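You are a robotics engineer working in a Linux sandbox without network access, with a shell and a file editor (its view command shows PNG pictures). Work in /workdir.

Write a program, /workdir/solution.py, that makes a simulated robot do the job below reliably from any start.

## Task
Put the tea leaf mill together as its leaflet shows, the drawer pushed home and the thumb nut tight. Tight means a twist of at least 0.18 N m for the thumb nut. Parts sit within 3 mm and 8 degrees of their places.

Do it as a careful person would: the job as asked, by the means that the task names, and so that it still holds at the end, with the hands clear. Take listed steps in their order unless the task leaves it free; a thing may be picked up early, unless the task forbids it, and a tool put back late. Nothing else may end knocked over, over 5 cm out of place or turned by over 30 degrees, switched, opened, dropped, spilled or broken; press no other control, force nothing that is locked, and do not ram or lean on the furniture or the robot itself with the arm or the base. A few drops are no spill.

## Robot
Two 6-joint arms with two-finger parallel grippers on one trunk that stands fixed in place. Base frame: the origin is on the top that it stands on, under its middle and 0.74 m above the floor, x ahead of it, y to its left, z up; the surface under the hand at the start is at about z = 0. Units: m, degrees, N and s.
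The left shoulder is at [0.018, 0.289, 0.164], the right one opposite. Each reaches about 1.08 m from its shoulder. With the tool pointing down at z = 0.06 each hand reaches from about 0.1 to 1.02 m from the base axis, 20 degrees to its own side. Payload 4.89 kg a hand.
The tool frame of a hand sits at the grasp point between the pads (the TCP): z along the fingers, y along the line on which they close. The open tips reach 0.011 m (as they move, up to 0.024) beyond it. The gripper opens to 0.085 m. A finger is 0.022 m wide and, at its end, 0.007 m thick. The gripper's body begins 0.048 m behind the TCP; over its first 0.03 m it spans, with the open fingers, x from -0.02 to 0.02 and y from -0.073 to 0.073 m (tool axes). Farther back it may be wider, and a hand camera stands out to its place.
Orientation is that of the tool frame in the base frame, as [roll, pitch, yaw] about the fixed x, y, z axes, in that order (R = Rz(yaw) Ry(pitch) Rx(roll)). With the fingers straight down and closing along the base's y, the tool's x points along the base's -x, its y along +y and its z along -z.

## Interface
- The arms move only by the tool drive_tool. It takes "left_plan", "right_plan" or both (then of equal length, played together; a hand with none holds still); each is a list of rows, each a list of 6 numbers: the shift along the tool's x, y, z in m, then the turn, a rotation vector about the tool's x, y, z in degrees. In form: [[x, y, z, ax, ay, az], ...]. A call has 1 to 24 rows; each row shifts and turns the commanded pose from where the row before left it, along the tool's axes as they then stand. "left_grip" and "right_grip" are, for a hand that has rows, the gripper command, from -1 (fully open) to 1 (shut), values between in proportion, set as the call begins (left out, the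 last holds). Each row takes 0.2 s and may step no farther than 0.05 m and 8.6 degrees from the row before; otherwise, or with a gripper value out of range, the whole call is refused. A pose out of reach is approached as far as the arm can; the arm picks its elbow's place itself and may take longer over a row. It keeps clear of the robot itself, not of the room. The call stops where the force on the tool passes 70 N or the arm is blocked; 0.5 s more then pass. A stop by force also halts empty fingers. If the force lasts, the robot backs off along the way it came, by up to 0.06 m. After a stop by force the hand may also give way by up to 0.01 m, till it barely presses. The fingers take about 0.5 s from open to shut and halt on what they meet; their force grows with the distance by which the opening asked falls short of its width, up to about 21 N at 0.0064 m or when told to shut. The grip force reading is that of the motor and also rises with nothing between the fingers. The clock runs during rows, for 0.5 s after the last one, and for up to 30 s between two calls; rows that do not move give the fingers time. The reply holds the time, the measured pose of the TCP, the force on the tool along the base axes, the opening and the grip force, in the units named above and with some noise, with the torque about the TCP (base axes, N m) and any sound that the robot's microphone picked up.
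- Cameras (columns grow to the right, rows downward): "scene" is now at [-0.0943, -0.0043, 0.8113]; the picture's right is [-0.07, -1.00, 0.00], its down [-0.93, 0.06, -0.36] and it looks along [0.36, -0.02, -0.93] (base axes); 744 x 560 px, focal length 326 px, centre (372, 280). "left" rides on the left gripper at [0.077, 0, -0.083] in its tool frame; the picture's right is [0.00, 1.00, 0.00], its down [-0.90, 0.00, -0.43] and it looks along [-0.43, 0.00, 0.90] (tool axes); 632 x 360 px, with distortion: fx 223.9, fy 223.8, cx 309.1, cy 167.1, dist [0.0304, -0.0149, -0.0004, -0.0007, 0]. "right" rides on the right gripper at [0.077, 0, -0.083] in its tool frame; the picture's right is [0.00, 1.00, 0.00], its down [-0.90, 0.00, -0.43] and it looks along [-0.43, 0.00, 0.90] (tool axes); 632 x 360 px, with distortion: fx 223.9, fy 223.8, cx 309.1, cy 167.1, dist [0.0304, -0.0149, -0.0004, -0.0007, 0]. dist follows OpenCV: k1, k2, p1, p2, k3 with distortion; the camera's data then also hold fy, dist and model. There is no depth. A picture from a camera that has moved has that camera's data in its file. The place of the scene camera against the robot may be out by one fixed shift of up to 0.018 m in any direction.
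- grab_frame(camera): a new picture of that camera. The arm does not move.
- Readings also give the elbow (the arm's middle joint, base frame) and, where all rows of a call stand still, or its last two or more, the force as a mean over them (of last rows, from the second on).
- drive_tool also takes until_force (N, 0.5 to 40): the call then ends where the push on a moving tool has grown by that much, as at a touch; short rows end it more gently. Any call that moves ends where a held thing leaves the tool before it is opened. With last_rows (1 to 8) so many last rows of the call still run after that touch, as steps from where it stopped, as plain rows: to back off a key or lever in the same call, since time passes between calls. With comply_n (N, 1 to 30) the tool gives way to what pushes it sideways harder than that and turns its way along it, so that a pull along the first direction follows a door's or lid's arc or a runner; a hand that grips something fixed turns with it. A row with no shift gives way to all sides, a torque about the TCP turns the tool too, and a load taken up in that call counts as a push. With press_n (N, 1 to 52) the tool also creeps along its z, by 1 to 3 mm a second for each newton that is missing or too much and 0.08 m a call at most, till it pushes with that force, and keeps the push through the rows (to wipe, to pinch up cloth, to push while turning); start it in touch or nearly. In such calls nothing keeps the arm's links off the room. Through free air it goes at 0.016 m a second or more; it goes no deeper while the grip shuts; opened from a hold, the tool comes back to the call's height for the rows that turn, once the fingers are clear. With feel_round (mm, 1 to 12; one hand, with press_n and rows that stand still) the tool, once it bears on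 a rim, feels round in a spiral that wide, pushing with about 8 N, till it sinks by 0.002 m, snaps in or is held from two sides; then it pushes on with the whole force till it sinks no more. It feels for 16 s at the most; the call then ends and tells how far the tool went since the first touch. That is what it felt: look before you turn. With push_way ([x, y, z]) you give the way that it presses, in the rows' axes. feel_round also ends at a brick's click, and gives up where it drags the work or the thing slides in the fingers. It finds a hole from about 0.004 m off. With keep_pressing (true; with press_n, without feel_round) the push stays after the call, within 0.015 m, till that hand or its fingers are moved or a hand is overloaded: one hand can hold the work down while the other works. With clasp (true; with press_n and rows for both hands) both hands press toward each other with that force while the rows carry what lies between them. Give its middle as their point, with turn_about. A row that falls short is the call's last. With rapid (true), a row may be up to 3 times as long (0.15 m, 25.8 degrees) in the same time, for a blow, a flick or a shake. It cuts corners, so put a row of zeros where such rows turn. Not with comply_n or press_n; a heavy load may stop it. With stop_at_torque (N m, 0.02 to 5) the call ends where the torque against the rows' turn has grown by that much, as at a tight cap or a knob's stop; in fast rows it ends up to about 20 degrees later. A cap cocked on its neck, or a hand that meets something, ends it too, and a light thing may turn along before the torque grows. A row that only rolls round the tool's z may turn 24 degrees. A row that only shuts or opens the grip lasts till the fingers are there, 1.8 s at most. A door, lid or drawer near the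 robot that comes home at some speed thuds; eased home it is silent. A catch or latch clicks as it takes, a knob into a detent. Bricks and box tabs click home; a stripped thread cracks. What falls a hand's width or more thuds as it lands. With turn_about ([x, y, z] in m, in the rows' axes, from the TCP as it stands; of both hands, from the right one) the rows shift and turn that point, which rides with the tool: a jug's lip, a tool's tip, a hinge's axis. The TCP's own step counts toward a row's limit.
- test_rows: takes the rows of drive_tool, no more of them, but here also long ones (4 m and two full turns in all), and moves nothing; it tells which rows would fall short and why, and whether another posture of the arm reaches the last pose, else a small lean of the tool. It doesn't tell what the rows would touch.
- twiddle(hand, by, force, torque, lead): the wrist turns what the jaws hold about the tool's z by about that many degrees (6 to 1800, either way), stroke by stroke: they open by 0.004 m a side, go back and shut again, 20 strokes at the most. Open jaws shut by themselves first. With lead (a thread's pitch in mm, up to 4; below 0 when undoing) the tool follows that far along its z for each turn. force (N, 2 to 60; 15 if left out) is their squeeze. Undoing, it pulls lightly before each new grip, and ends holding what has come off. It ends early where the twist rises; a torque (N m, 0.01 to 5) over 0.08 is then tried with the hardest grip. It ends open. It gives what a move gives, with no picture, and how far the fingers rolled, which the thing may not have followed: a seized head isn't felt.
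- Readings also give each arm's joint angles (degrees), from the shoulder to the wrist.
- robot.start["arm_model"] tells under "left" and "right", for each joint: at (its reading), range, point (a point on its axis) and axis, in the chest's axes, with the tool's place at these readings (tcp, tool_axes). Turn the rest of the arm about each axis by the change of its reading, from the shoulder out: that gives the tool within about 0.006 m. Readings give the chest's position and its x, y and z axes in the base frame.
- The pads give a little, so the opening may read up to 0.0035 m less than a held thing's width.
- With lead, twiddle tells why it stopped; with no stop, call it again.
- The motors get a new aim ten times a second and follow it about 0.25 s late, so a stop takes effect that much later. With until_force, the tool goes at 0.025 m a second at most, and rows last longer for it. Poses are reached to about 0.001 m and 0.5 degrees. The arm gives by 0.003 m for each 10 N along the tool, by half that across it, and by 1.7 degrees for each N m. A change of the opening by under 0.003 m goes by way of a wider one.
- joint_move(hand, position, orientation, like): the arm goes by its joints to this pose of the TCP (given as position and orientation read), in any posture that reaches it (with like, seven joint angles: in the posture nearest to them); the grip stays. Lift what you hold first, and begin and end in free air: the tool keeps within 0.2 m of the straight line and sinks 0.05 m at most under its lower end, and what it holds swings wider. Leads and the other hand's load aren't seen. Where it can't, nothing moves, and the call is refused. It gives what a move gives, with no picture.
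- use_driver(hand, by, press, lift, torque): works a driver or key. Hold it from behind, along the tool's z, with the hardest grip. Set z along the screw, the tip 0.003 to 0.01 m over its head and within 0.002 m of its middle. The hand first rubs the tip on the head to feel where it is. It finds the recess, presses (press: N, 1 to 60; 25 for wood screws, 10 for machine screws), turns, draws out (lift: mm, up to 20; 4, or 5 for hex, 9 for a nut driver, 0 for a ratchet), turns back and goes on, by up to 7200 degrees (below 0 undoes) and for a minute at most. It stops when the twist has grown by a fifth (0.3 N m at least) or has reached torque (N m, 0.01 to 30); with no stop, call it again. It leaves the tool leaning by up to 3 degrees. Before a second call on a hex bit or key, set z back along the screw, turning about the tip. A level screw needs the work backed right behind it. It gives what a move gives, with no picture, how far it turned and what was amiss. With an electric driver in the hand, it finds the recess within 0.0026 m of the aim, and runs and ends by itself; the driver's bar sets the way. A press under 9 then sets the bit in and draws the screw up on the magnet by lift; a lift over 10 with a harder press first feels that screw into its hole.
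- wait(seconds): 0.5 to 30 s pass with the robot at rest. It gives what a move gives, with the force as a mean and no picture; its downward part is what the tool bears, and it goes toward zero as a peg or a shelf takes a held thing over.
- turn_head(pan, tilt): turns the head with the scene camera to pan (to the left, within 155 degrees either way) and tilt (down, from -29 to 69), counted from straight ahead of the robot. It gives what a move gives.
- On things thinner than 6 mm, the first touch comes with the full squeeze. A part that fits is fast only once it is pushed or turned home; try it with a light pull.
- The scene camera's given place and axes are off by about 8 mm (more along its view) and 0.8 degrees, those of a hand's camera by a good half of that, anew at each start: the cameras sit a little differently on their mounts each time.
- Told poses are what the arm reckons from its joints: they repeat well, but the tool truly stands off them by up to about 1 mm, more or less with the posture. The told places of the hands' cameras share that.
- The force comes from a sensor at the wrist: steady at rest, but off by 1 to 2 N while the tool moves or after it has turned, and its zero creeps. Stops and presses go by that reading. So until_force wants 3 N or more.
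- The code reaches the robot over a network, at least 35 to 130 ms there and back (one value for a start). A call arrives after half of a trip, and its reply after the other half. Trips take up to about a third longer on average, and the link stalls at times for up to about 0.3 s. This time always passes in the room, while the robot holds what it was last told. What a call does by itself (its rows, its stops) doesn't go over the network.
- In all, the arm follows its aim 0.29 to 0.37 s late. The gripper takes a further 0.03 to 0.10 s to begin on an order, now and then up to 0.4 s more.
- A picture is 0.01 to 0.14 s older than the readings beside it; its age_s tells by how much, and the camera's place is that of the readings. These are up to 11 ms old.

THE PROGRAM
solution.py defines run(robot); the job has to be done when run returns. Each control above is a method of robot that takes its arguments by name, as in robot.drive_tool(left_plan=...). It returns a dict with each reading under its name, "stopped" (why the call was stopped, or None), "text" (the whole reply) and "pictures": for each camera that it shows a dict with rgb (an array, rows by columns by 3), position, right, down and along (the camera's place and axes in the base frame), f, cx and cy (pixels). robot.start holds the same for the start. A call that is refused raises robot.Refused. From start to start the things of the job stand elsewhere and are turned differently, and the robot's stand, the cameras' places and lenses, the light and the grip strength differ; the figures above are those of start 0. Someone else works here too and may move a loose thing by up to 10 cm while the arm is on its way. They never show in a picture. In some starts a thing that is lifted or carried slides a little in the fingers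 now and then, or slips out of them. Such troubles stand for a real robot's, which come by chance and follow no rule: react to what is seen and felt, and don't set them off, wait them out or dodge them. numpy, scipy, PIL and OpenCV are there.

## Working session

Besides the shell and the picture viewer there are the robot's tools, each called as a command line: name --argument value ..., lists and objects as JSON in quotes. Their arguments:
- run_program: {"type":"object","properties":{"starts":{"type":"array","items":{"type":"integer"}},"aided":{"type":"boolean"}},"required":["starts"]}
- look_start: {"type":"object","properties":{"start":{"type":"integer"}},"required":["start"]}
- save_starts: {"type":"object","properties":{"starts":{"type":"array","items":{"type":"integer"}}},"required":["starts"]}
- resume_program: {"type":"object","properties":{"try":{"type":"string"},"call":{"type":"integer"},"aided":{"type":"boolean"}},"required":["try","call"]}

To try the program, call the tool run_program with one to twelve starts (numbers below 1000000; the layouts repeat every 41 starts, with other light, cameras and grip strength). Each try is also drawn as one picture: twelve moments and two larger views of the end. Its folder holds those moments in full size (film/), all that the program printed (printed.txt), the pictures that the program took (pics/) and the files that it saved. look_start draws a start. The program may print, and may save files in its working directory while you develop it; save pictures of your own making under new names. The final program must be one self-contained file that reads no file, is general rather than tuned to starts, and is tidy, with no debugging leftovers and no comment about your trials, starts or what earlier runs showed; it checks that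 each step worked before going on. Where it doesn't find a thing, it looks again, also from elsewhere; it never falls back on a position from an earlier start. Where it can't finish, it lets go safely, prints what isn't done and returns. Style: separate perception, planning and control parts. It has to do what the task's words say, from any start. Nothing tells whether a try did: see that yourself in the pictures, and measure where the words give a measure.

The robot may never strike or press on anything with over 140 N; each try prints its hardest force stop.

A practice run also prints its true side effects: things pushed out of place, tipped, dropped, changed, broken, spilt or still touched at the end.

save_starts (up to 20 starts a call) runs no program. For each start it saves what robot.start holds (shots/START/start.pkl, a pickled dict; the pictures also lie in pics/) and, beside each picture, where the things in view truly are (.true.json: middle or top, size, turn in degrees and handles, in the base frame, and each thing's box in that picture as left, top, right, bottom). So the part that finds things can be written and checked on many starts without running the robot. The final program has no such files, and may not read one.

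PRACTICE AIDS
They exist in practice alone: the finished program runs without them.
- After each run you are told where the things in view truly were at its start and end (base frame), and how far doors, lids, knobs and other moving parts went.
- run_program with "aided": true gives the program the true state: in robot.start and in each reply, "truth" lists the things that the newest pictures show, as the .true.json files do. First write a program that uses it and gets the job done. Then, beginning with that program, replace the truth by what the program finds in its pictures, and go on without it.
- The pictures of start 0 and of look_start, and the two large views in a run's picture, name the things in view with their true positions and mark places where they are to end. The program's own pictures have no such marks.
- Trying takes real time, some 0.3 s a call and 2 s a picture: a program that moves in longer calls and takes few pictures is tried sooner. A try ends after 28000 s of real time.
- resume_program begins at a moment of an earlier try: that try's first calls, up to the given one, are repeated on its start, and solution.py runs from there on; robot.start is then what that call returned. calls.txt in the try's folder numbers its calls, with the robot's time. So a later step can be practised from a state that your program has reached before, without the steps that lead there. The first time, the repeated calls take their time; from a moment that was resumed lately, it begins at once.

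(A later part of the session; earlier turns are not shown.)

View /workdir/m.png

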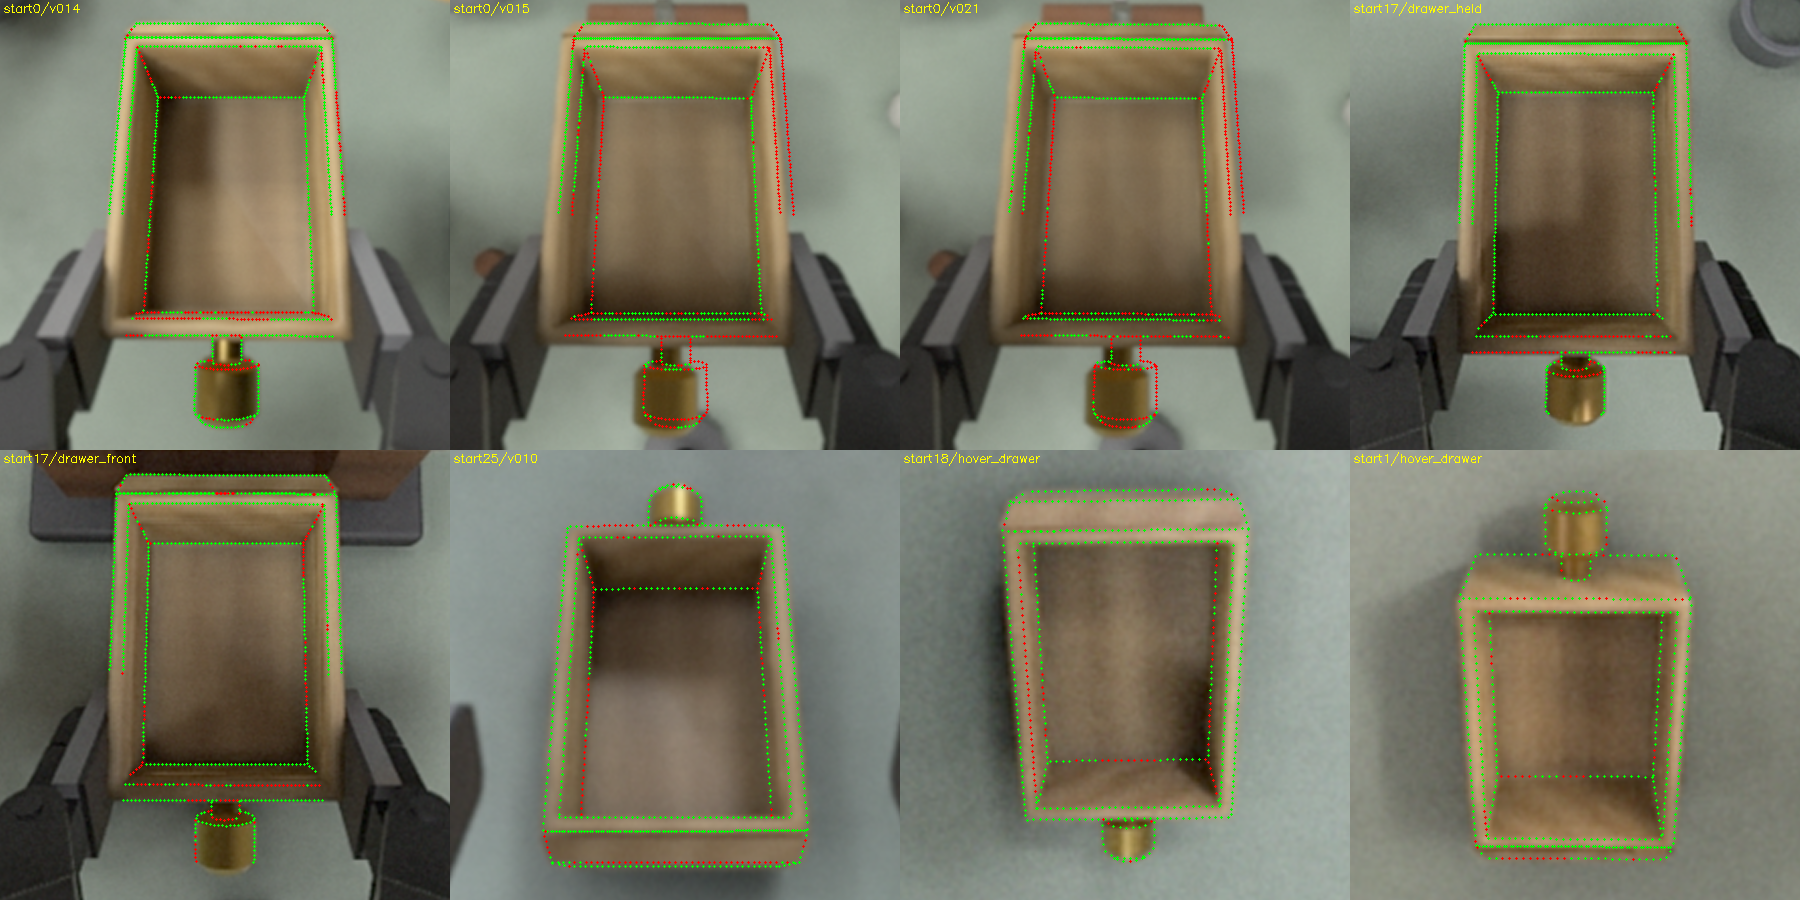

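```bash
cd /workdir; wc -l src/*.py dev/*.py; cat src/a_geometry.py src/b_parts.py
```

```text
   165 src/a_geometry.py
   179 src/b_parts.py
   465 src/c_perception.py
   545 src/d_planning.py
   249 src/e_control.py
   251 src/f_job.py
     7 dev/build.py
    97 dev/bundle.py
    17 dev/crops.py
    33 dev/data.py
    12 dev/edges.py
    30 dev/feas.py
    21 dev/fingers.py
    74 dev/fit0.py
    15 dev/fit_mill.py
    26 dev/fit_parts.py
    20 dev/fit_parts2.py
    15 dev/geo.py
    13 dev/kin0.py
    22 dev/mast.py
     6 dev/mont.py
    36 dev/probe_an.py
    15 dev/rect.py
     9 dev/show.py
  1854 dev/sol.py
    11 dev/stats0.py
    23 dev/t_cal.py
     8 dev/t_close.py
    31 dev/t_col.py
    19 dev/t_find.py
    17 dev/t_kin.py
    15 dev/t_leaf.py
    27 dev/truth.py
    52 dev/x2.py
    28 dev/x_aid.py
    22 dev/x_c1.py
    20 dev/x_c2.py
    34 dev/x_common.py
    42 dev/x_e1.py
    26 dev/x_e2.py
    25 dev/x_e3.py
    78 dev/x_log.py
    28 dev/x_probe.py
  4682 total
import itertools
from dataclasses import dataclass, field, replace
from functools import cache, cached_property

import cv2
import numpy as np
from scipy.spatial.transform import Rotation

# =============================================================================
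# Geometry: frames and shapes
# =============================================================================

UP = np.array([0.0, 0.0, 1.0])


def first(options):
    """The first option that is not None, or None."""
    return next((option for option in options if option is not None), None)


def unit(v):
    return v / np.maximum(np.linalg.norm(v, axis=-1, keepdims=True), 1e-12)


def wrap(degrees):
    return (degrees + 180.0) % 360.0 - 180.0


def heading(degrees):
    """The level unit vector at this azimuth."""
    a = np.radians(degrees)
    return np.stack([np.cos(a), np.sin(a), np.zeros_like(a)], axis=-1)


def azimuth(v):
    return np.degrees(np.arctan2(v[..., 1], v[..., 0]))


class Frame:
    """A rigid transform: a position and axes (the columns of R)."""

    def __init__(self, p=(0.0, 0.0, 0.0), R=None):
        self.p = np.array(p, float)
        self.R = np.eye(3) if R is None else np.array(R, float)

    @staticmethod
    def upright(x, y, z=0.0, yaw=0.0):
        return Frame((x, y, z), Rotation.from_euler("z", yaw, degrees=True).as_matrix())

    @staticmethod
    def twist(v):
        """From a shift (m) and a rotation vector (rad)."""
        return Frame(v[:3], cv2.Rodrigues(np.array(v[3:], float))[0])

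    def __mul__(self, other):
        return Frame(self.p + self.R @ other.p, self.R @ other.R)

    def __call__(self, points):
        return np.asarray(points) @ self.R.T + self.p

    def local(self, points):
        return (np.asarray(points) - self.p) @ self.R

    def inverse(self):
        return Frame(-self.p @ self.R, self.R.T)

    @property
    def yaw(self):
        return float(azimuth(self.R[:, 0]))

    @property
    def lean(self):
        return float(np.degrees(np.arccos(np.clip(self.R[2, 2], -1.0, 1.0))))


class Shape:
    """A closed triangle mesh with a material on each face."""

    CREASE = np.cos(np.radians(35.0))

    def __init__(self, vertices, faces, materials, pieces=None):
        self.vertices = np.array(vertices, float)
        self.pieces = pieces or [self.vertices]  # the corners of each of the solids that it is made of
        self.faces = np.array(faces, int)
        self.materials = np.array(materials)
        a, b, c = self.vertices[self.faces].transpose(1, 0, 2)
        cross = np.cross(b - a, c - a)
        self.areas = np.linalg.norm(cross, axis=1) / 2
        self.normals = unit(cross)
        owner = {(f[i], f[(i + 1) % 3]): n for n, f in enumerate(self.faces.tolist()) for i in range(3)}
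        edges = np.array([(i, j, n, owner[j, i]) for (i, j), n in owner.items() if i < j])
        bend = np.sum(self.normals[edges[:, 2]] * self.normals[edges[:, 3]], axis=1)
        edges, bend = edges[bend < 0.99999], bend[bend < 0.99999]
        self.edge_ends, self.edge_faces = edges[:, :2], edges[:, 2:]
        self.creased = bend < self.CREASE

    def __add__(self, other):
        return Shape(np.vstack([self.vertices, other.vertices]),
                     np.vstack([self.faces, other.faces + len(self.vertices)]),
                     np.concatenate([self.materials, other.materials]), self.pieces + other.pieces)

    def at(self, frame):
        return Shape(frame(self.vertices), self.faces, self.materials, [frame(piece) for piece in self.pieces])

    @cached_property
    def samples(self):
        """Points spread evenly over the outside, with their normals times the area of each, and their materials."""
        count = 500
        face = np.searchsorted(np.cumsum(self.areas), (np.arange(count) + 0.5) / count * self.areas.sum())
        shares = np.random.default_rng(0).dirichlet((1, 1, 1), count)
        points = np.einsum("nk,nkj->nj", shares, self.vertices[self.faces[face]])
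        outside = np.zeros(count, bool)
        for eye in unit(np.array([*itertools.product((-1, 1), (-1, 1), (-2, 2)), UP, -UP])):
            facing = self.normals[face] @ eye > 0
            outside |= facing & ~hidden(points - eye, self.vertices[self.faces] - eye)
        face = face[outside]
        return points[outside], self.normals[face] * self.areas.sum() / count, self.materials[face]


def hidden(points, triangles):
    """Which points lie behind a triangle, as seen from the origin."""
    a, b, c = triangles.transpose(1, 0, 2)
    normals = np.cross(b - a, c - a)
    offsets = np.sum(normals * a, axis=1)
    a, b, c, normals, offsets = (v[offsets < 0] for v in (a, b, c, normals, offsets))
    rays = unit(points)
    inside = (rays @ np.cross(a, b).T <= 0) & (rays @ np.cross(b, c).T <= 0) & (rays @ np.cross(c, a).T <= 0)
    depth = offsets / np.minimum(rays @ normals.T, -1e-15)
    return (inside & (depth < np.linalg.norm(points, axis=1)[:, None] - 0.0008)).any(axis=1)


def sweep(loops, material, hollow):
    """Joins loops of equal length: up the outside, then (if hollow) down the inside."""
    loops = np.array(loops, float)
    count, n = loops.shape[:2]
    faces = []
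    for k in range(count if hollow else count - 1):
        low, high = k * n, (k + 1) % count * n
        for i in range(n):
            j = (i + 1) % n
            faces += [(low + i, low + j, high + j), (low + i, high + j, high + i)]
    if not hollow:
        top = (count - 1) * n
        for i in range(1, n - 1):
            faces += [(0, i + 1, i), (top, top + i, top + i + 1)]
    return Shape(loops.reshape(-1, 3) / 1000, faces, [material] * len(faces))


def lathe(material, profile, hollow=True, sides=32):
    """A body of revolution from (radius, height) pairs in mm."""
    rim = heading(np.arange(sides) * 360.0 / sides)
    return sweep([rim * r + UP * z for r, z in profile], material, hollow)


def rectangle(x0, x1, y0, y1, z):
    return [(x0, y0, z), (x1, y0, z), (x1, y1, z), (x0, y1, z)]


def block(material, x0, x1, y0, y1, z0, z1):
    """A box with these bounds in mm."""
    return sweep([rectangle(x0, x1, y0, y1, z0), rectangle(x0, x1, y0, y1, z1)], material, False)


def square(half, z):
    return rectangle(-half, half, -half, half, z)


# =============================================================================
# The things of the job (lengths of shapes in mm, all others in m)
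# =============================================================================


@dataclass(frozen=True)
class Hold:
    """A way to take an upright part between the pads."""

    point: tuple  # in the part's frame: what the pads meet on, and the lowest that they may reach
    width: float
    tilts: tuple  # of the tool, the best first
    yaws: tuple = ()  # of the tool against the part; none where any will do


@dataclass(frozen=True, eq=False)
class Thing:
    """Its frame lies in its foot, with z up as it stands in the finished mill."""

    name: str
    shape: Shape
    round: bool = False
    likeness: int = 1  # how many times in a turn it looks much the same
    seat: tuple = ()  # its place in the mill's frame
    release: float = 0.0  # how far over its seat the fingers let go of it
    holds: tuple = ()  # to fit it
    spare_holds: tuple = ()  # only to fetch it from an awkward place

    @cached_property
    def bounds(self):
        return self.shape.vertices.min(axis=0), self.shape.vertices.max(axis=0)

    @property
    def height(self):
        return float(self.bounds[1][2])

    @property
    def middle(self):
        return (self.bounds[0] + self.bounds[1]) / 2

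    @cached_property
    def radius(self):
        return float(np.linalg.norm((self.shape.vertices - self.middle)[:, :2], axis=1).max())


FACING_FRONT = Rotation.from_euler("x", 90, degrees=True).as_matrix()
ANY_TILT = (0, -32, -50)

# The drawer's slot opens toward the mill's -y; the crank is to point along its +x.
MILL = Thing(
    "leaf mill base",
    block("iron", -65.5, 65.5, -65.5, 65.5, 0, 10.8)
    + block("walnut", -52.7, -29.2, -52.7, 52.7, 10.8, 50.2)
    + block("walnut", 29.2, 52.7, -52.7, 52.7, 10.8, 50.2)
    + block("walnut", -29.2, 29.2, 30, 52.6, 10.8, 50.2)
    + block("walnut", -55.3, 55.3, -55.3, 55.3, 50.2, 75)
    + lathe("brass", [(32.7, 75), (32.7, 80.9), (25.8, 80.9), (25.8, 75)], sides=48)
    + lathe("steel", [(5, 75), (5, 147.5)], hollow=False, sides=16)
    + block("steel", -3.5, 3.5, -3.5, 3.5, 147.5, 158)
    + lathe("steel", [(2.3, 158), (2.3, 170)], hollow=False, sides=16),
    likeness=4, holds=(Hold((0, 0, 0.112), 0.010, (0,)),))
SPINDLE_TIP = 0.170
KNOB_HOME = -0.0703  # along the mill's y: the end of the drawer's knob

DRAWER = Thing(
    "powder drawer",
    sweep([rectangle(-27.7, 27.7, -40, 40, 0), rectangle(-27.7, 27.7, -40, 40, 34),
           rectangle(-24.6, 24.6, -36.5, 36.5, 34), rectangle(-24.6, 24.6, -36.5, 36.5, 3.4)], "beech", False)
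    + lathe("brass", [(3.5, 40), (3.5, 48), (7.7, 48.2), (7.7, 58.4), (5.7, 60.3)], False, 16).at(
        Frame((0, 0, 0.017), FACING_FRONT)),
    likeness=2, seat=(0, -0.010, 0.014),
    holds=(Hold((0, -0.025, 0.008), 0.056, (-32, -42), (-90,)), Hold((0, -0.027, 0.008), 0.056, (0,), (90,))),
    spare_holds=(*(Hold((0, y, 0.008), 0.056, ANY_TILT, (-90, 90)) for y in (-0.02, 0, 0.02)),
                 *(Hold((0, y, 0.014), 0.004, (0, -20), (0, 180)) for y in (-0.038, 0.038)),
                 *(Hold((x, 0, 0.014), 0.004, (0, -32), (-90, 90)) for x in (-0.026, 0.026))))
CONE = Thing(
    "burr cone",
    lathe("ceramic", [(16, 0), (16.1, 9.3), (10.1, 26), (5.2, 26), (5.2, 0)]),
    round=True, seat=(0, 0, 0.075), release=0.0075,
    holds=(Hold((0, 0, 0.002), 0.032, (-32, -42)),),
    spare_holds=(Hold((0, 0, 0.002), 0.032, ANY_TILT),))
RING = Thing(
    "burr ring",
    lathe("iron", [(23.7, 0), (23.7, 20), (19.7, 20), (19.7, 0)]),
    round=True, seat=(0, 0, 0.075),
    holds=(Hold((0, 0, 0.008), 0.048, (-32, -42)),),
    spare_holds=(Hold((0, 0, 0.004), 0.048, ANY_TILT),))
HOPPER = Thing(
    "copper hopper",
    lathe("copper", [(27.5, 0), (27.3, 19), (29.1, 44), (29.1, 50), (27, 50), (25.4, 19), (24.8, 0)]),
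    round=True, seat=(0, 0, 0.081),
    holds=(Hold((0, 0, 0.025), 0.058, (-32, 0)),),
    spare_holds=(Hold((0, 0, 0.025), 0.058, ANY_TILT),))
LID = Thing(
    "hopper lid",
    lathe("iron", [(24, 0), (24, 6), (29, 6), (29, 10), (11.4, 11.8), (11.4, 22.8), (5.2, 22.8), (5.2, 0)]),
    round=True, seat=(0, 0, 0.125),
    holds=(Hold((0, 0, 0.014), 0.023, (0, -32)),),
    spare_holds=(Hold((0, 0, 0.014), 0.023, ANY_TILT),))
CRANK = Thing(
    "mill crank",
    sweep([square(9.6, 0), square(9.6, 10.8), square(4.3, 10.8), square(4.3, 0)], "steel", True)
    + block("steel", 9.6, 76, -5.5, 5.5, 1, 4.2)
    + lathe("walnut", [(7.8, 6), (10.6, 15.7), (10.6, 30), (8, 35)], False, 16).at(Frame((0.072, 0, 0))),
    seat=(0, 0, 0.147),
    holds=(Hold((0, 0, 0.002), 0.020, (0,), (0, 180)), Hold((0, 0, 0.002), 0.020, (-25,), (180,))),
    spare_holds=(Hold((0, 0, 0.002), 0.020, ANY_TILT, (180,)), Hold((0.072, 0, 0.014), 0.021, ANY_TILT)))
NUT = Thing(
    "thumb nut",
    lathe("brass", [(7, 0), (7, 4), (14, 4), (14, 13.4), (13.1, 15), (3, 15), (3, 0)]),
    round=True, seat=(0, 0, 0.158), release=0.007,
    holds=(Hold((0, 0, 0.005), 0.028, (0,)),),
    spare_holds=(Hold((0, 0, 0.003), 0.028, ANY_TILT),))

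STEPS = (DRAWER, CONE, RING, HOPPER, LID, CRANK, NUT)  # in the leaflet's order

# The leaflet leans back from its foot line: x points behind it, y along the line.
LEAFLET_HALF_WIDTH, LEAFLET_TOP, LEAFLET_LEAN, LEAFLET_DEPTH = 0.21, 0.265, 0.134, 0.193
LEAFLET_FACE, LEAFLET_BACK = (sweep([rectangle(x, x + 1, -210, 210, 0), rectangle(134, 135, -210, 210, 265)], "paper", False)
                              for x in (0, 192))
LEAFLET = Thing("leaflet", LEAFLET_FACE + LEAFLET_BACK)

FULL_OPENING = 0.085


def tip_reach(opening):
    """How far the finger tips reach beyond the TCP."""
    return float(np.interp(opening, [0.0, 0.018, 0.030, 0.042, 0.055, 0.068, 0.085],
                           [0.0240, 0.0242, 0.0235, 0.0222, 0.0200, 0.0166, 0.0109]))


@cache
def mill_shape(fitted):
    return sum((part.shape.at(Frame(part.seat)) for part in fitted), MILL.shape)


@dataclass
class Load:
    """A part in a hand."""

    part: Thing
    hold: Hold
    in_tool: Frame
    for_fitting: bool = True  # else it is to be set down again


@dataclass
class World:
    """What is known of the room. Places are frames in the robot's base frame."""

    wall: float = 0.52  # y of the wall along the table's left edge; at the least, just beyond the left arm's foot
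    table: np.ndarray = None  # its least and its greatest x and y
    places: dict = field(default_factory=dict)  # thing: where it stands or lies by itself
    last_seen: dict = field(default_factory=dict)  # the same, also for things that have gone from there
    loads: dict = field(default_factory=dict)  # side: what that hand holds
    fitted: tuple = ()
    front_known: bool = False  # till then, the mill's place may be out by quarter turns

    @property
    def floor(self):
        """The height above which a hand is clear of all that may be moved, or is not found yet."""
        return 0.19 if LEAFLET in self.places else 0.3

    def loose(self, thing):
        return thing not in self.fitted and all(load.part is not thing for load in self.loads.values())

    def put(self, thing, place):
        self.places[thing] = self.last_seen[thing] = place

    def shape(self, thing):
        return mill_shape(self.fitted) if thing is MILL else thing.shape

    def seat(self, part):
        return self.places[MILL] * Frame(part.seat)

    def everything(self):
        return {**self.places, **{part: self.seat(part) for part in self.fitted if MILL in self.places}}
```

```bash
cd /workdir; cat src/c_perception.py
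```

```text
# =============================================================================
# Perception
# =============================================================================


# How each material differs from the table: hue and its spread (degrees), usual saturation, range of brightness (logs).
MATERIALS = {
    "paper": (-12, 30, 0.10, -0.9, 1.0),
    "ceramic": (-22, 25, 0.11, -0.5, 1.0),
    "steel": (-45, 30, 0.13, -0.9, 1.5),
    "iron": (-55, 30, 0.12, -2.2, -0.2),
    "walnut": (16, 22, 0.40, -1.8, 0.1),
    "beech": (45, 14, 0.42, -1.3, 0.4),
    "copper": (38, 20, 0.60, -2.3, 0.3),
    "brass": (63, 14, 0.55, -1.2, 1.0),
}


def ramp(values, zero, one):
    return np.clip((values - zero) / (one - zero), 0, 1)


def finger_hulls(opening):
    """Convex point sets that cover what a hand's camera sees of its own gripper, in the tool frame."""
    half, tip = opening / 2, tip_reach(opening)
    hulls = [list(itertools.product((-0.032, 0.032), (-0.04, 0.04), (-0.052, -0.1)))]
    for s, (depth, outline) in itertools.product((-1, 1), (
            (0.0115, [(half + y, tip - z) for y in (0, 0.008) for z in (0, 0.038)]),
            (0.014, [(half + y, tip - z) for y, z in ((0.004, 0.018), (0.012, 0.018), (0, 0.04),
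                                                      (-0.004, 0.056), (0.022, 0.05))]),
            (0.02, [(half, tip - 0.045), (half + 0.022, tip - 0.046), (0.05 + 0.27 * opening, -0.075),
                    (0.012, -0.06), (0.02, -0.09)]))):
        hulls.append([(x, s * y, z) for x in (-depth, depth) for y, z in outline])
    return hulls


class View:
    """A picture of a hand's camera, freed of distortion.

    It is given the hand's frame and opening, and the capsules of the robot's other links.
    """

    def __init__(self, picture, hand, opening, capsules, offset=None):
        self.focal = np.array([picture["f"], picture.get("fy", picture["f"])], float)
        self.centre = np.array([picture["cx"], picture["cy"]], float)
        self.size = np.array(picture["rgb"].shape[1::-1])
        lens = np.array([[self.focal[0], 0, self.centre[0]], [0, self.focal[1], self.centre[1]], [0, 0, 1]])
        maps = cv2.initUndistortRectifyMap(lens, np.array(picture.get("dist", np.zeros(5)), float), None, lens,
                                           tuple(self.size), cv2.CV_32FC1)
        self.rgb = cv2.remap(np.float32(picture["rgb"]), *maps, cv2.INTER_CUBIC,
                             borderMode=cv2.BORDER_REPLICATE).clip(0, 255)
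        self.framed = (np.dstack(maps) > 1).all(axis=2) & (np.dstack(maps) < self.size - 2).all(axis=2)
        self.told = Frame(picture["position"], Rotation.from_matrix(
            np.column_stack([picture["right"], picture["down"], picture["along"]])).as_matrix())
        self.hand, self.opening, self.capsules = hand, opening, capsules
        self.aim(offset)

    def aim(self, offset):
        """Sets how the camera truly sits against its told place (None: not known yet), and what the robot hides."""
        self.frame = self.told * (offset or Frame())
        self.calibrated = offset is not None
        fingers = np.zeros(self.size[::-1], np.uint8)
        for hull in finger_hulls(self.opening):
            self.cover(fingers, self.hand(hull))
        spare = 5 if offset else 31
        blocked = cv2.dilate(fingers, np.ones((spare, spare), np.uint8)) > 0
        balls = np.vstack([np.c_[np.linspace(a, b, n), np.full(n, radius + 0.004)] for a, b, radius in self.capsules
                           for n in [2 + int(2 * np.linalg.norm(b - a) / radius)]])
        centres = balls[:, :3] - self.frame.p
        tangent = np.sqrt(np.maximum(np.sum(centres**2, axis=1) - balls[:, 3]**2, 1e-6))
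        links = (self.rays @ centres.T > tangent).any(axis=2)
        self.open = self.framed & ~blocked & ~self.enlarged(links)

    @property
    def rays(self):
        """The directions of a coarse grid of pixels, in the base frame."""
        grid = np.dstack(np.meshgrid(*(np.arange(1.5, n, 4) for n in self.size)))
        return unit(np.dstack([(grid - self.centre) / self.focal, np.ones(grid.shape[:2])])) @ self.frame.R.T

    def enlarged(self, coarse):
        return cv2.resize(np.float32(coarse), tuple(self.size)) > 0.25

    def pixels(self, seen):
        """Of points in the camera's frame."""
        return seen[..., :2] / np.maximum(seen[..., 2:], 0.01) * self.focal + self.centre

    def project(self, points):
        return self.pixels(self.frame.local(points))

    def cover(self, mask, points):
        """Fills the convex outline of the points."""
        cv2.fillConvexPoly(mask, cv2.convexHull(np.int32(self.project(points).round())), 1)

    def lookup(self, image, pixels):
        """The image's values at these pixels; zero beyond its border."""
        columns, rows = np.moveaxis(np.int32(pixels + 0.5), -1, 0)
        return image[rows.clip(0, self.size[1] - 1), columns.clip(0, self.size[0] - 1)] * (
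            (pixels > 0) & (pixels < self.size - 1)).all(axis=-1)

    @cached_property
    def grain(self):
        """The usual step in the root of the colour across a line where there is no edge."""
        smooth = cv2.blur(np.sqrt(self.rgb + 8), (3, 1))
        return float(np.median(np.linalg.norm(smooth[2:] - smooth[:-2], axis=2)[self.open[1:-1]]))

    def on_level(self, z):
        """Where the rays of the coarse grid meet this level; far away for those that do not."""
        rays = self.rays
        return self.frame.p + rays * (self.frame.p[2] - z) / np.maximum(-rays[..., 2:], 1e-3)

    @cached_property
    def colours(self):
        """Hue, saturation and brightness, as they differ from those of the table, which is the greenest large area."""
        red, green, blue = np.moveaxis(np.log(cv2.GaussianBlur(self.rgb, (0, 0), 0.9) + 5), 2, 0)
        logs = np.dstack([red - green, green - blue, (red + green + blue) / 3])
        ground = self.on_level(0)
        likely = self.open[2::4, 2::4] & (np.abs(ground[..., :2] - (0.33, 0)) < (0.4, 0.5)).all(axis=2)
        spots = logs[2::4, 2::4][likely if likely.sum() > 200 else self.open[2::4, 2::4]]
        spots = spots[spots[:, 2] >= np.percentile(spots[:, 2], 90) - 1.0]
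        tries = spots[::len(spots) // 150 + 1]
        alike = np.linalg.norm(tries[:, None, :2] - spots[:, :2], axis=2) < 0.03
        large = alike.sum(axis=1) >= 0.3 * alike.sum(axis=1).max()
        table = np.median(spots[alike[large][tries[large, 0].argmin()]], axis=0)
        for _ in range(3):
            table = np.median(spots[np.linalg.norm(spots[:, :2] - table[:2], axis=1) < 0.03], axis=0)
        logs -= table
        return azimuth(logs), np.hypot(logs[..., 0], logs[..., 1]), logs[..., 2]

    @cached_property
    def evidence(self):
        """By material, for each pixel: 1 where it looks like that, -1 like the table, -0.2 like neither."""
        hue, saturation, brightness = map(np.float32, self.colours)
        maps = {}
        for material, (own_hue, spread, usual, darkest, lightest) in MATERIALS.items():
            like = (ramp(np.abs(wrap(hue - own_hue)), 1.3 * spread, 0.6 * spread)
                    * ramp(saturation, 0.15 * usual, 0.45 * usual) * ramp(saturation, 3 * usual, 2 * usual)
                    * ramp(brightness, darkest - 0.25, darkest) * ramp(brightness, lightest + 0.25, lightest))
            maps[material] = ramp(saturation, 0.025, 0.055) * (0.8 + 1.2 * like) - 1
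        return maps

    def table_bounds(self):
        """The least and the greatest x and y of the table that it shows."""
        _, saturation, brightness = self.colours
        table = np.uint8((saturation < 0.035) & (brightness > -0.8) & self.open)
        table = cv2.morphologyEx(table, cv2.MORPH_OPEN, np.ones((9, 9), np.uint8))[2::4, 2::4]
        _, labels, sizes, _ = cv2.connectedComponentsWithStats(table)
        points = self.on_level(0)[labels == 1 + sizes[1:, cv2.CC_STAT_AREA].argmax()]
        return np.percentile(points[:, :2], (0.1, 99.9), axis=0)


def outline(view, body, hiders, spacing=2.5):
    """Points on the visible edges of a body, in its own frame, and the edges' normals in the picture."""
    shape, seen = body.shape, view.frame.inverse() * body.place
    corners = seen(shape.vertices)
    facing = (np.sum((shape.normals @ seen.R.T) * corners[shape.faces[:, 0]], axis=1) < 0)[shape.edge_faces]
    ends = shape.edge_ends[(facing[:, 0] != facing[:, 1]) | facing.all(axis=1) & shape.creased]
    spans = np.diff(view.pixels(corners[ends]), axis=1)[:, 0]
    lengths = np.minimum(np.linalg.norm(spans, axis=1), 400)
    marks = np.arange(spacing / 2, lengths.sum(), spacing)
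    edge = np.searchsorted(np.cumsum(lengths), marks)
    share = ((np.cumsum(lengths)[edge] - marks) / lengths[edge])[:, None]
    points = shape.vertices[ends[edge, 0]] * share + shape.vertices[ends[edge, 1]] * (1 - share)
    normals = unit(spans[edge]) @ [[0, 1], [-1, 0]]
    pixels = view.pixels(seen(points))
    shown = (seen(points)[:, 2] > 0.03) & view.lookup(view.open, pixels + 2 * normals) & view.lookup(
        view.open, pixels - 2 * normals)
    for hider in hiders:
        corners = view.frame.local(hider.place(hider.shape.vertices))
        box = view.pixels(corners)
        near = shown & (pixels >= box.min(axis=0)).all(axis=1) & (pixels <= box.max(axis=0)).all(axis=1)
        if near.any():
            shown[near] = ~hidden(seen(points[near]), corners[hider.shape.faces])
    return points[shown], normals[shown]


def edges_near(view, pixels, normals, reach):
    """Looks along each normal for an edge: its offset in pixels, and its strength against the picture's grain."""
    offsets = np.arange(-reach - 1.25, reach + 1.3, 0.25)
    line = pixels[:, None] + offsets[:, None] * normals[:, None]
    along = (normals @ [[0, -1], [1, 0]])[:, None]
    profile = sum(cv2.remap(view.rgb, np.float32(line + k * along), None, cv2.INTER_CUBIC) for k in (-1, 0, 1)) / 3
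    noise = 2 * np.sqrt(profile.mean(axis=(1, 2)) + 8) * (view.grain + 0.04)
    step = np.linalg.norm(profile[:, 8:] - profile[:, :-8], axis=2) / noise[:, None]
    before, peak, after, offsets = step[:, :-2], step[:, 1:-1], step[:, 2:], offsets[5:-5]
    score = np.minimum(peak, 15) * np.exp(-(offsets / reach) ** 2) * ((peak > before) & (peak >= after))
    best = np.arange(len(score)), score.argmax(axis=1)
    bend = np.minimum(before[best] - 2 * peak[best] + after[best], -1e-6)
    found = score[best] > 0
    return (offsets[best[1]] + 0.125 * (before[best] - after[best]) / bend) * found, peak[best] * found


@dataclass
class Body:
    """A shape at a place. Its slack gives the likely errors: along its axes in mm, then about them in degrees."""

    shape: Shape
    place: Frame
    slack: tuple = (0, 0, 0, 0, 0, 0)
    support: float = 0.0  # the share of its visible outline that was found on edges
    points: int = 0  # how many points of its outline were visible
    colour: float = 0.0  # the mean evidence of the pixels that it covers
    share: float = 0.0  # how much of it can be seen

    @property
    def quality(self):
        return self.colour * self.support**2 * min(self.share / 0.5, 1) * (self.points >= 15)


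def fit_edges(views, bodies, others=(), reach=0.006, mount_slack=(0,) * 6, view_slack=(0,) * 6):
    """Moves the bodies till their outlines lie on the pictures' edges; the others only hide them.

    The camera's mount, and its place in each view, may give as well. Returns the bodies and the mount's change.
    """
    slacks = [body.slack for body in bodies] + [mount_slack] + [view_slack] * len(views)
    spread = (np.maximum(slacks, 1e-4) * np.repeat([0.001, np.pi / 180], 3)).ravel()
    change = np.zeros((len(slacks), 6))
    frames, mount = [view.frame for view in views], len(bodies)
    for narrowing in (1, 0.7, 0.45, 0.3, 0.15, 0.05, 0, 0):
        moved = [replace(body, place=body.place * Frame.twist(step), support=0.0, points=0)
                 for body, step in zip(bodies, change)]
        rows, misses, weights = [np.zeros((0, len(spread)))], [np.zeros(0)], [np.zeros(0)]
        for (v, view), (b, body) in itertools.product(enumerate(views, mount + 1), enumerate(moved)):
            view.frame = frames[v - mount - 1] * Frame.twist(change[mount] + change[v])
            points, normals = outline(view, body, [*moved, *others])
            if len(points) < 10:
                continue
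            seen = view.frame.local(body.place(points))
            span = np.clip(round(4 * narrowing * reach * view.focal[0] / np.median(seen[:, 2])) / 4, 1.5, 25)
            offsets, strengths = edges_near(view, view.pixels(seen), normals, span)
            pull = normals * view.focal / seen[:, 2:]
            pull = np.c_[pull, -np.sum(pull * seen[:, :2], axis=1) / seen[:, 2]]
            own = pull @ view.frame.R.T @ body.place.R
            row = np.zeros((len(points), len(slacks), 6))
            row[:, b] = np.c_[own, np.cross(points, own)]
            row[:, mount] = row[:, v] = -np.c_[pull, np.cross(seen, pull)]
            rows.append(row.reshape(len(points), -1) * spread / span)
            misses.append(offsets / span)
            weights.append(np.clip((strengths - 2) / 6, 0, 1))
            body.support += np.sum((strengths > 2.5) & (np.abs(offsets) < 1))
            body.points += len(points)
        rows, misses, weights = np.vstack(rows), np.concatenate(misses), np.concatenate(weights)
        step = np.zeros(len(spread))
        for scale in (1.0, 0.7, 0.5, 0.4, 0.4):
            trust = weights / (1 + ((misses - rows @ step) / scale) ** 2) ** 2
            step = np.linalg.solve(rows.T @ (trust[:, None] * rows) + np.eye(len(step)),
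                                   rows.T @ (trust * misses) - change.ravel() / spread)
        change += (step * spread).reshape(-1, 6)
    for view, frame in zip(views, frames):
        view.frame = frame
    return [replace(last, place=body.place * Frame.twist(step), support=last.support / max(last.points, 1))
            for body, last, step in zip(bodies, moved, change)], Frame.twist(change[mount])


def best_place(score, middle, step, reach, yaws):
    """Searches the table round a point, coarse to fine, for the place and yaw with the highest score."""
    turn = yaws[1] - yaws[0] if len(yaws) > 1 else 0
    for _ in range(4):
        grid = np.arange(-reach, reach + 1) * step
        points = middle + np.array(list(itertools.product(grid, grid, [0.0])))
        scores = np.array([score(points, yaw) for yaw in yaws])
        row, column = np.unravel_index(scores.argmax(), scores.shape)
        yaw, middle = yaws[row], points[column]
        step, turn, reach = step / 2.2, turn / 2.2, 2
        yaws = np.unique(yaw + turn * np.arange(-2, 3))
    return Frame.upright(*middle, yaw)


class Search:
    """Looks in one view for things on the table, first by their colours and then by their edges."""

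    GOOD = 0.25  # the least quality of a find

    def __init__(self, view, table, known=()):
        self.view, self.table, self.known = view, table, []
        self.unexplained = view.open.copy()
        for body in known:
            self.explain(body)

    def explain(self, body):
        mask = np.zeros(self.unexplained.shape, np.uint8)
        for piece in body.shape.pieces:
            self.view.cover(mask, body.place(piece))
        self.unexplained &= cv2.dilate(mask, np.ones((3, 3), np.uint8)) == 0
        self.known.append(body)

    def cover_sum(self, shape, turn, points, images):
        """For the turned shape at each of the points: the images (by material) summed over it, and its apparent area."""
        samples, areas, materials = shape.samples
        spots = points[:, None] + turn(samples)
        sight = self.view.frame.p - spots
        weights = np.maximum(np.sum(areas @ turn.R.T * sight, axis=2), 0) / np.linalg.norm(sight, axis=2) ** 3
        pixels = self.view.project(spots)
        values = np.zeros(weights.shape)
        for material in np.unique(materials):
            values[:, materials == material] = self.view.lookup(images[material], pixels[:, materials == material])
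        return np.sum(values * self.view.lookup(self.unexplained, pixels) * weights, axis=1), weights.sum(axis=1)

    def colour(self, shape, place):
        """The mean evidence for a shape at a place, and the share of it that can be seen."""
        turn, point = Frame(R=place.R), place.p[None]
        (total,), (area,) = self.cover_sum(shape, turn, point, self.view.evidence)
        (seen,), _ = self.cover_sum(shape, turn, point, dict.fromkeys(MATERIALS, self.unexplained))
        return total / max(seen, 1e-9), seen / area

    def seeds(self, thing, near, count=3):
        """Where the thing's colours gather most."""
        view, ground = self.view, self.view.on_level(thing.middle[2])
        allowed = ((ground[..., :2] > self.table[0]) & (ground[..., :2] < self.table[1])).all(axis=2)
        if near is not None:
            allowed &= np.linalg.norm((ground - near.p)[..., :2], axis=2) < 0.13 + thing.radius
        like = np.max([view.evidence[material] for material in np.unique(thing.shape.materials)], axis=0)
        like = cv2.resize(np.maximum(like, 0) * self.unexplained, allowed.shape[::-1], interpolation=cv2.INTER_AREA)
        heat = cv2.GaussianBlur(like * allowed, (0, 0), 0.12 * thing.radius * view.focal[0] / view.frame.p[2]) * allowed
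        for _ in range(count):
            if heat.max() < 0.05:
                return
            seed = ground[np.unravel_index(heat.argmax(), heat.shape)] * (1, 1, 0)
            heat *= np.linalg.norm((ground - seed)[..., :2], axis=2) > 2 * thing.radius
            yield seed

    def refine(self, shape, place, reach):
        """The body that the edges show near this place."""
        along_view = 0.7 if self.view.calibrated else 6
        (body,), _ = fit_edges([self.view], [Body(shape, place, (10, 10, 0.3, 0, 0, 5))], self.known, reach,
                               view_slack=(0.5, 0.5, along_view, 0.1, 0.1, 0.1))
        body.colour, body.share = self.colour(shape, body.place)
        return body

    def find(self, thing, shape, near=None, yaw=None):
        """The best body for the thing, anywhere or within a shove of the place near; None where it is not seen.

        Of turns that look much the same it takes the one nearest to the yaw, if that is given.
        """
        centre = Frame(-thing.middle * (1, 1, 0))
        found = []
        for seed in self.seeds(thing, near):
            place = best_place(
                lambda points, turn: self.cover_sum(shape, Frame.upright(0, 0, 0, turn) * centre, points, self.view.evidence)[0],
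                seed, thing.radius / 4, 4, [0.0] if thing.round else np.arange(0, 360 / thing.likeness, 15.0)) * centre
            if np.prod(self.colour(shape, place)) > 0.12:
                body = self.refine(shape, place, 0.003 + thing.radius / 12)
                turns = [body.place * Frame.upright(0, 0, 0, turn) for turn in np.arange(0, 360, 360 / thing.likeness)]
                if yaw is None:
                    place = max(turns, key=lambda turned: self.colour(shape, turned)[0])
                else:
                    place = min(turns, key=lambda turned: abs(wrap(turned.yaw - yaw)))
                found.append(self.refine(shape, place, 0.003))
        return max((body for body in found if body.quality > self.GOOD), key=lambda body: body.quality, default=None)


def find_leaflet(views):
    """It stands beyond the parts and faces the robot. Returns its place, or None."""
    searches = [Search(view, None) for view in views]
    place = best_place(lambda points, yaw: sum(
        search.cover_sum(LEAFLET_FACE, Frame.upright(0, 0, 0, yaw), points, search.view.evidence)[0] for search in searches),
        np.array([0.5, 0, 0]), 0.035, 9, np.arange(-30.0, 31, 10))
    (body,), _ = fit_edges(views, [Body(LEAFLET_FACE, place, (15, 15, 0, 0, 0, 3))], reach=0.015,
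                           view_slack=(4, 4, 5, 0.5, 0.5, 0.5))
    colours, shares = np.transpose([search.colour(LEAFLET_FACE, body.place) for search in searches])
    return body.place if colours @ shares > 0.4 * max(shares.sum(), 0.5) else None


SEARCH_ORDER = (MILL, DRAWER, HOPPER, LID, RING, CRANK, CONE, NUT)  # the large and plain ones first


def bodies_of(world, but=()):
    return [Body(world.shape(thing), place) for thing, place in world.places.items() if thing not in but]


def take_in(world, view, held=()):
    """Brings the world up to date with a view, in which the held bodies hide some of it. Returns what it shows."""
    shown = {}
    for thing in filter(world.loose, SEARCH_ORDER):
        search = Search(view, world.table, [*bodies_of(world, but=[thing]), *held])
        shape, believed = world.shape(thing), world.places.get(thing)
        body, colour, share = None, 0, 1
        if believed is not None:
            colour, share = search.colour(shape, believed)
            if share < 0.2:
                continue
            body = search.refine(shape, believed, 0.004 if view.calibrated else 0.012)
        if body is None or body.quality < 0.4:
            last = world.last_seen.get(thing)
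            other = search.find(thing, shape, believed, last.yaw if thing is MILL and last else None)
            if other and (body is None or other.quality > body.quality + 0.05):
                body = other
        if body and body.quality > 0.15:
            world.put(thing, Frame.upright(*body.place.p[:2], 0, body.place.yaw))
            shown[thing] = body
        elif colour < -0.3 and share > 0.4:
            del world.places[thing]
    return shown


def calibrate(world, views):
    """How the camera of these views of the mill truly sits against its told place; None if they do not agree."""
    places = [take_in(world, view).get(MILL) for view in views]
    if not all(places):
        return None
    middle = Frame(np.mean([body.place.p for body in places], axis=0) * (1, 1, 0), world.places[MILL].R)
    (mill,), mount = fit_edges(views, [Body(world.shape(MILL), middle, (10, 10, 0, 0, 0, 3))], bodies_of(world, but=[MILL]),
                               0.014, mount_slack=(6, 6, 6, 1, 1, 1))
    world.put(MILL, mill.place)
    for reach in (0.005, 0.003):
        things = set()
        for view in views:
            view.aim(mount)
            things.update(take_in(world, view))
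        bodies = [Body(world.shape(thing), world.places[thing], (5, 5, 0, 0, 0, 3)) for thing in things & {*world.places}]
        _, change = fit_edges(views, bodies, bodies_of(world, but=things), reach,
                              mount_slack=(4, 4, 4, 0.8, 0.8, 0.8), view_slack=(0.4, 0.4, 0.4, 0.07, 0.07, 0.07))
        mount = mount * change
    for view in views:
        view.aim(mount)
    places = [take_in(world, view).get(MILL) for view in views]
    agree = all(places) and np.ptp([body.place.p for body in places], axis=0).max() < 0.003
    return mount if agree else None


def slot_signs(view, mill):
    """For each quarter turn of the mill: how well the view shows its front, and how unlike its sides the middle is."""
    hue, saturation, brightness = view.colours
    images = saturation * np.cos(np.radians(hue)), saturation * np.sin(np.radians(hue)), brightness
    signs = np.zeros((4, 2))
    for quarter in range(4):
        place = mill * Frame.upright(0, 0, 0, 90 * quarter)
        sight = view.frame.p - place((0, -0.054, 0.04))
        pixels = view.project(place([[[(x, y, z) for x in xs for z in np.linspace(*zs, 5)]
                                      for xs in (np.linspace(-0.02, 0.02, 6), (-0.046, -0.042, -0.038, 0.038, 0.042, 0.046))]
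                                     for y, zs in ((-0.0527, (0.02, 0.04)), (-0.0553, (0.058, 0.067)))]))
        facing = -unit(sight) @ place.R[:, 1]
        if facing > 0.2 and view.lookup(view.open, pixels).all():
            means = np.stack([view.lookup(image, pixels).mean(axis=2) for image in images], axis=-1)
            signs[quarter] = facing / np.linalg.norm(sight), np.linalg.norm(means[:, 0] - means[:, 1], axis=1).sum()
    return signs


def front_of(signs):
    """The quarter turn that brings the mill's frame round to its slot, from the signs of some views; None if unclear."""
    signs = np.array([np.zeros((4, 2)), *signs])
    weights, contrasts = signs[signs[..., 0].argmax(axis=0), np.arange(4)].T
    contrasts = np.where(weights > 0.6, contrasts, 0.3)
    *_, second, best = np.argsort(contrasts)
    return best if contrasts[best] > contrasts[second] + 0.12 else None


def follow_load(view, load):
    """The body of a held part. It sits as it was taken, but for a small error, unless the edges show that it slid."""
    place = view.hand * load.in_tool
    pivot = np.abs(view.hand.R[:, 1] @ place.R)
    sag = 0 if load.part.round else 4
    (firm,), (slid,) = (fit_edges([view], [Body(load.part.shape, place, slack)], reach=reach)[0] for slack, reach in (
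        ((2, 2, 0.1, *(sag * pivot[:2]), sag / 2), 0.003), ((*(6 - 4 * pivot), *(8 * pivot[:2]), sag / 2), 0.008)))
    return firm, slid


def seat_check(view, world, part):
    """The body of a fitted part, free to stand out the way it went in, and its place against its seat."""
    rest = mill_shape(tuple(other for other in world.fitted if other is not part))
    slack = (0.3, 15, 0.3, 0, 0, 0) if part is DRAWER else (0.3, 0.3, 8, 0, 0, 0) if part.round else (0.3, 0.3, 8, 0, 5, 5)
    (mill, body), _ = fit_edges([view], [Body(rest, world.places[MILL], (2, 2, 0, 0, 0, 1)),
                                         Body(part.shape, world.seat(part), slack)], reach=0.005)
    return body, (mill.place * Frame(part.seat)).inverse() * body.place
```

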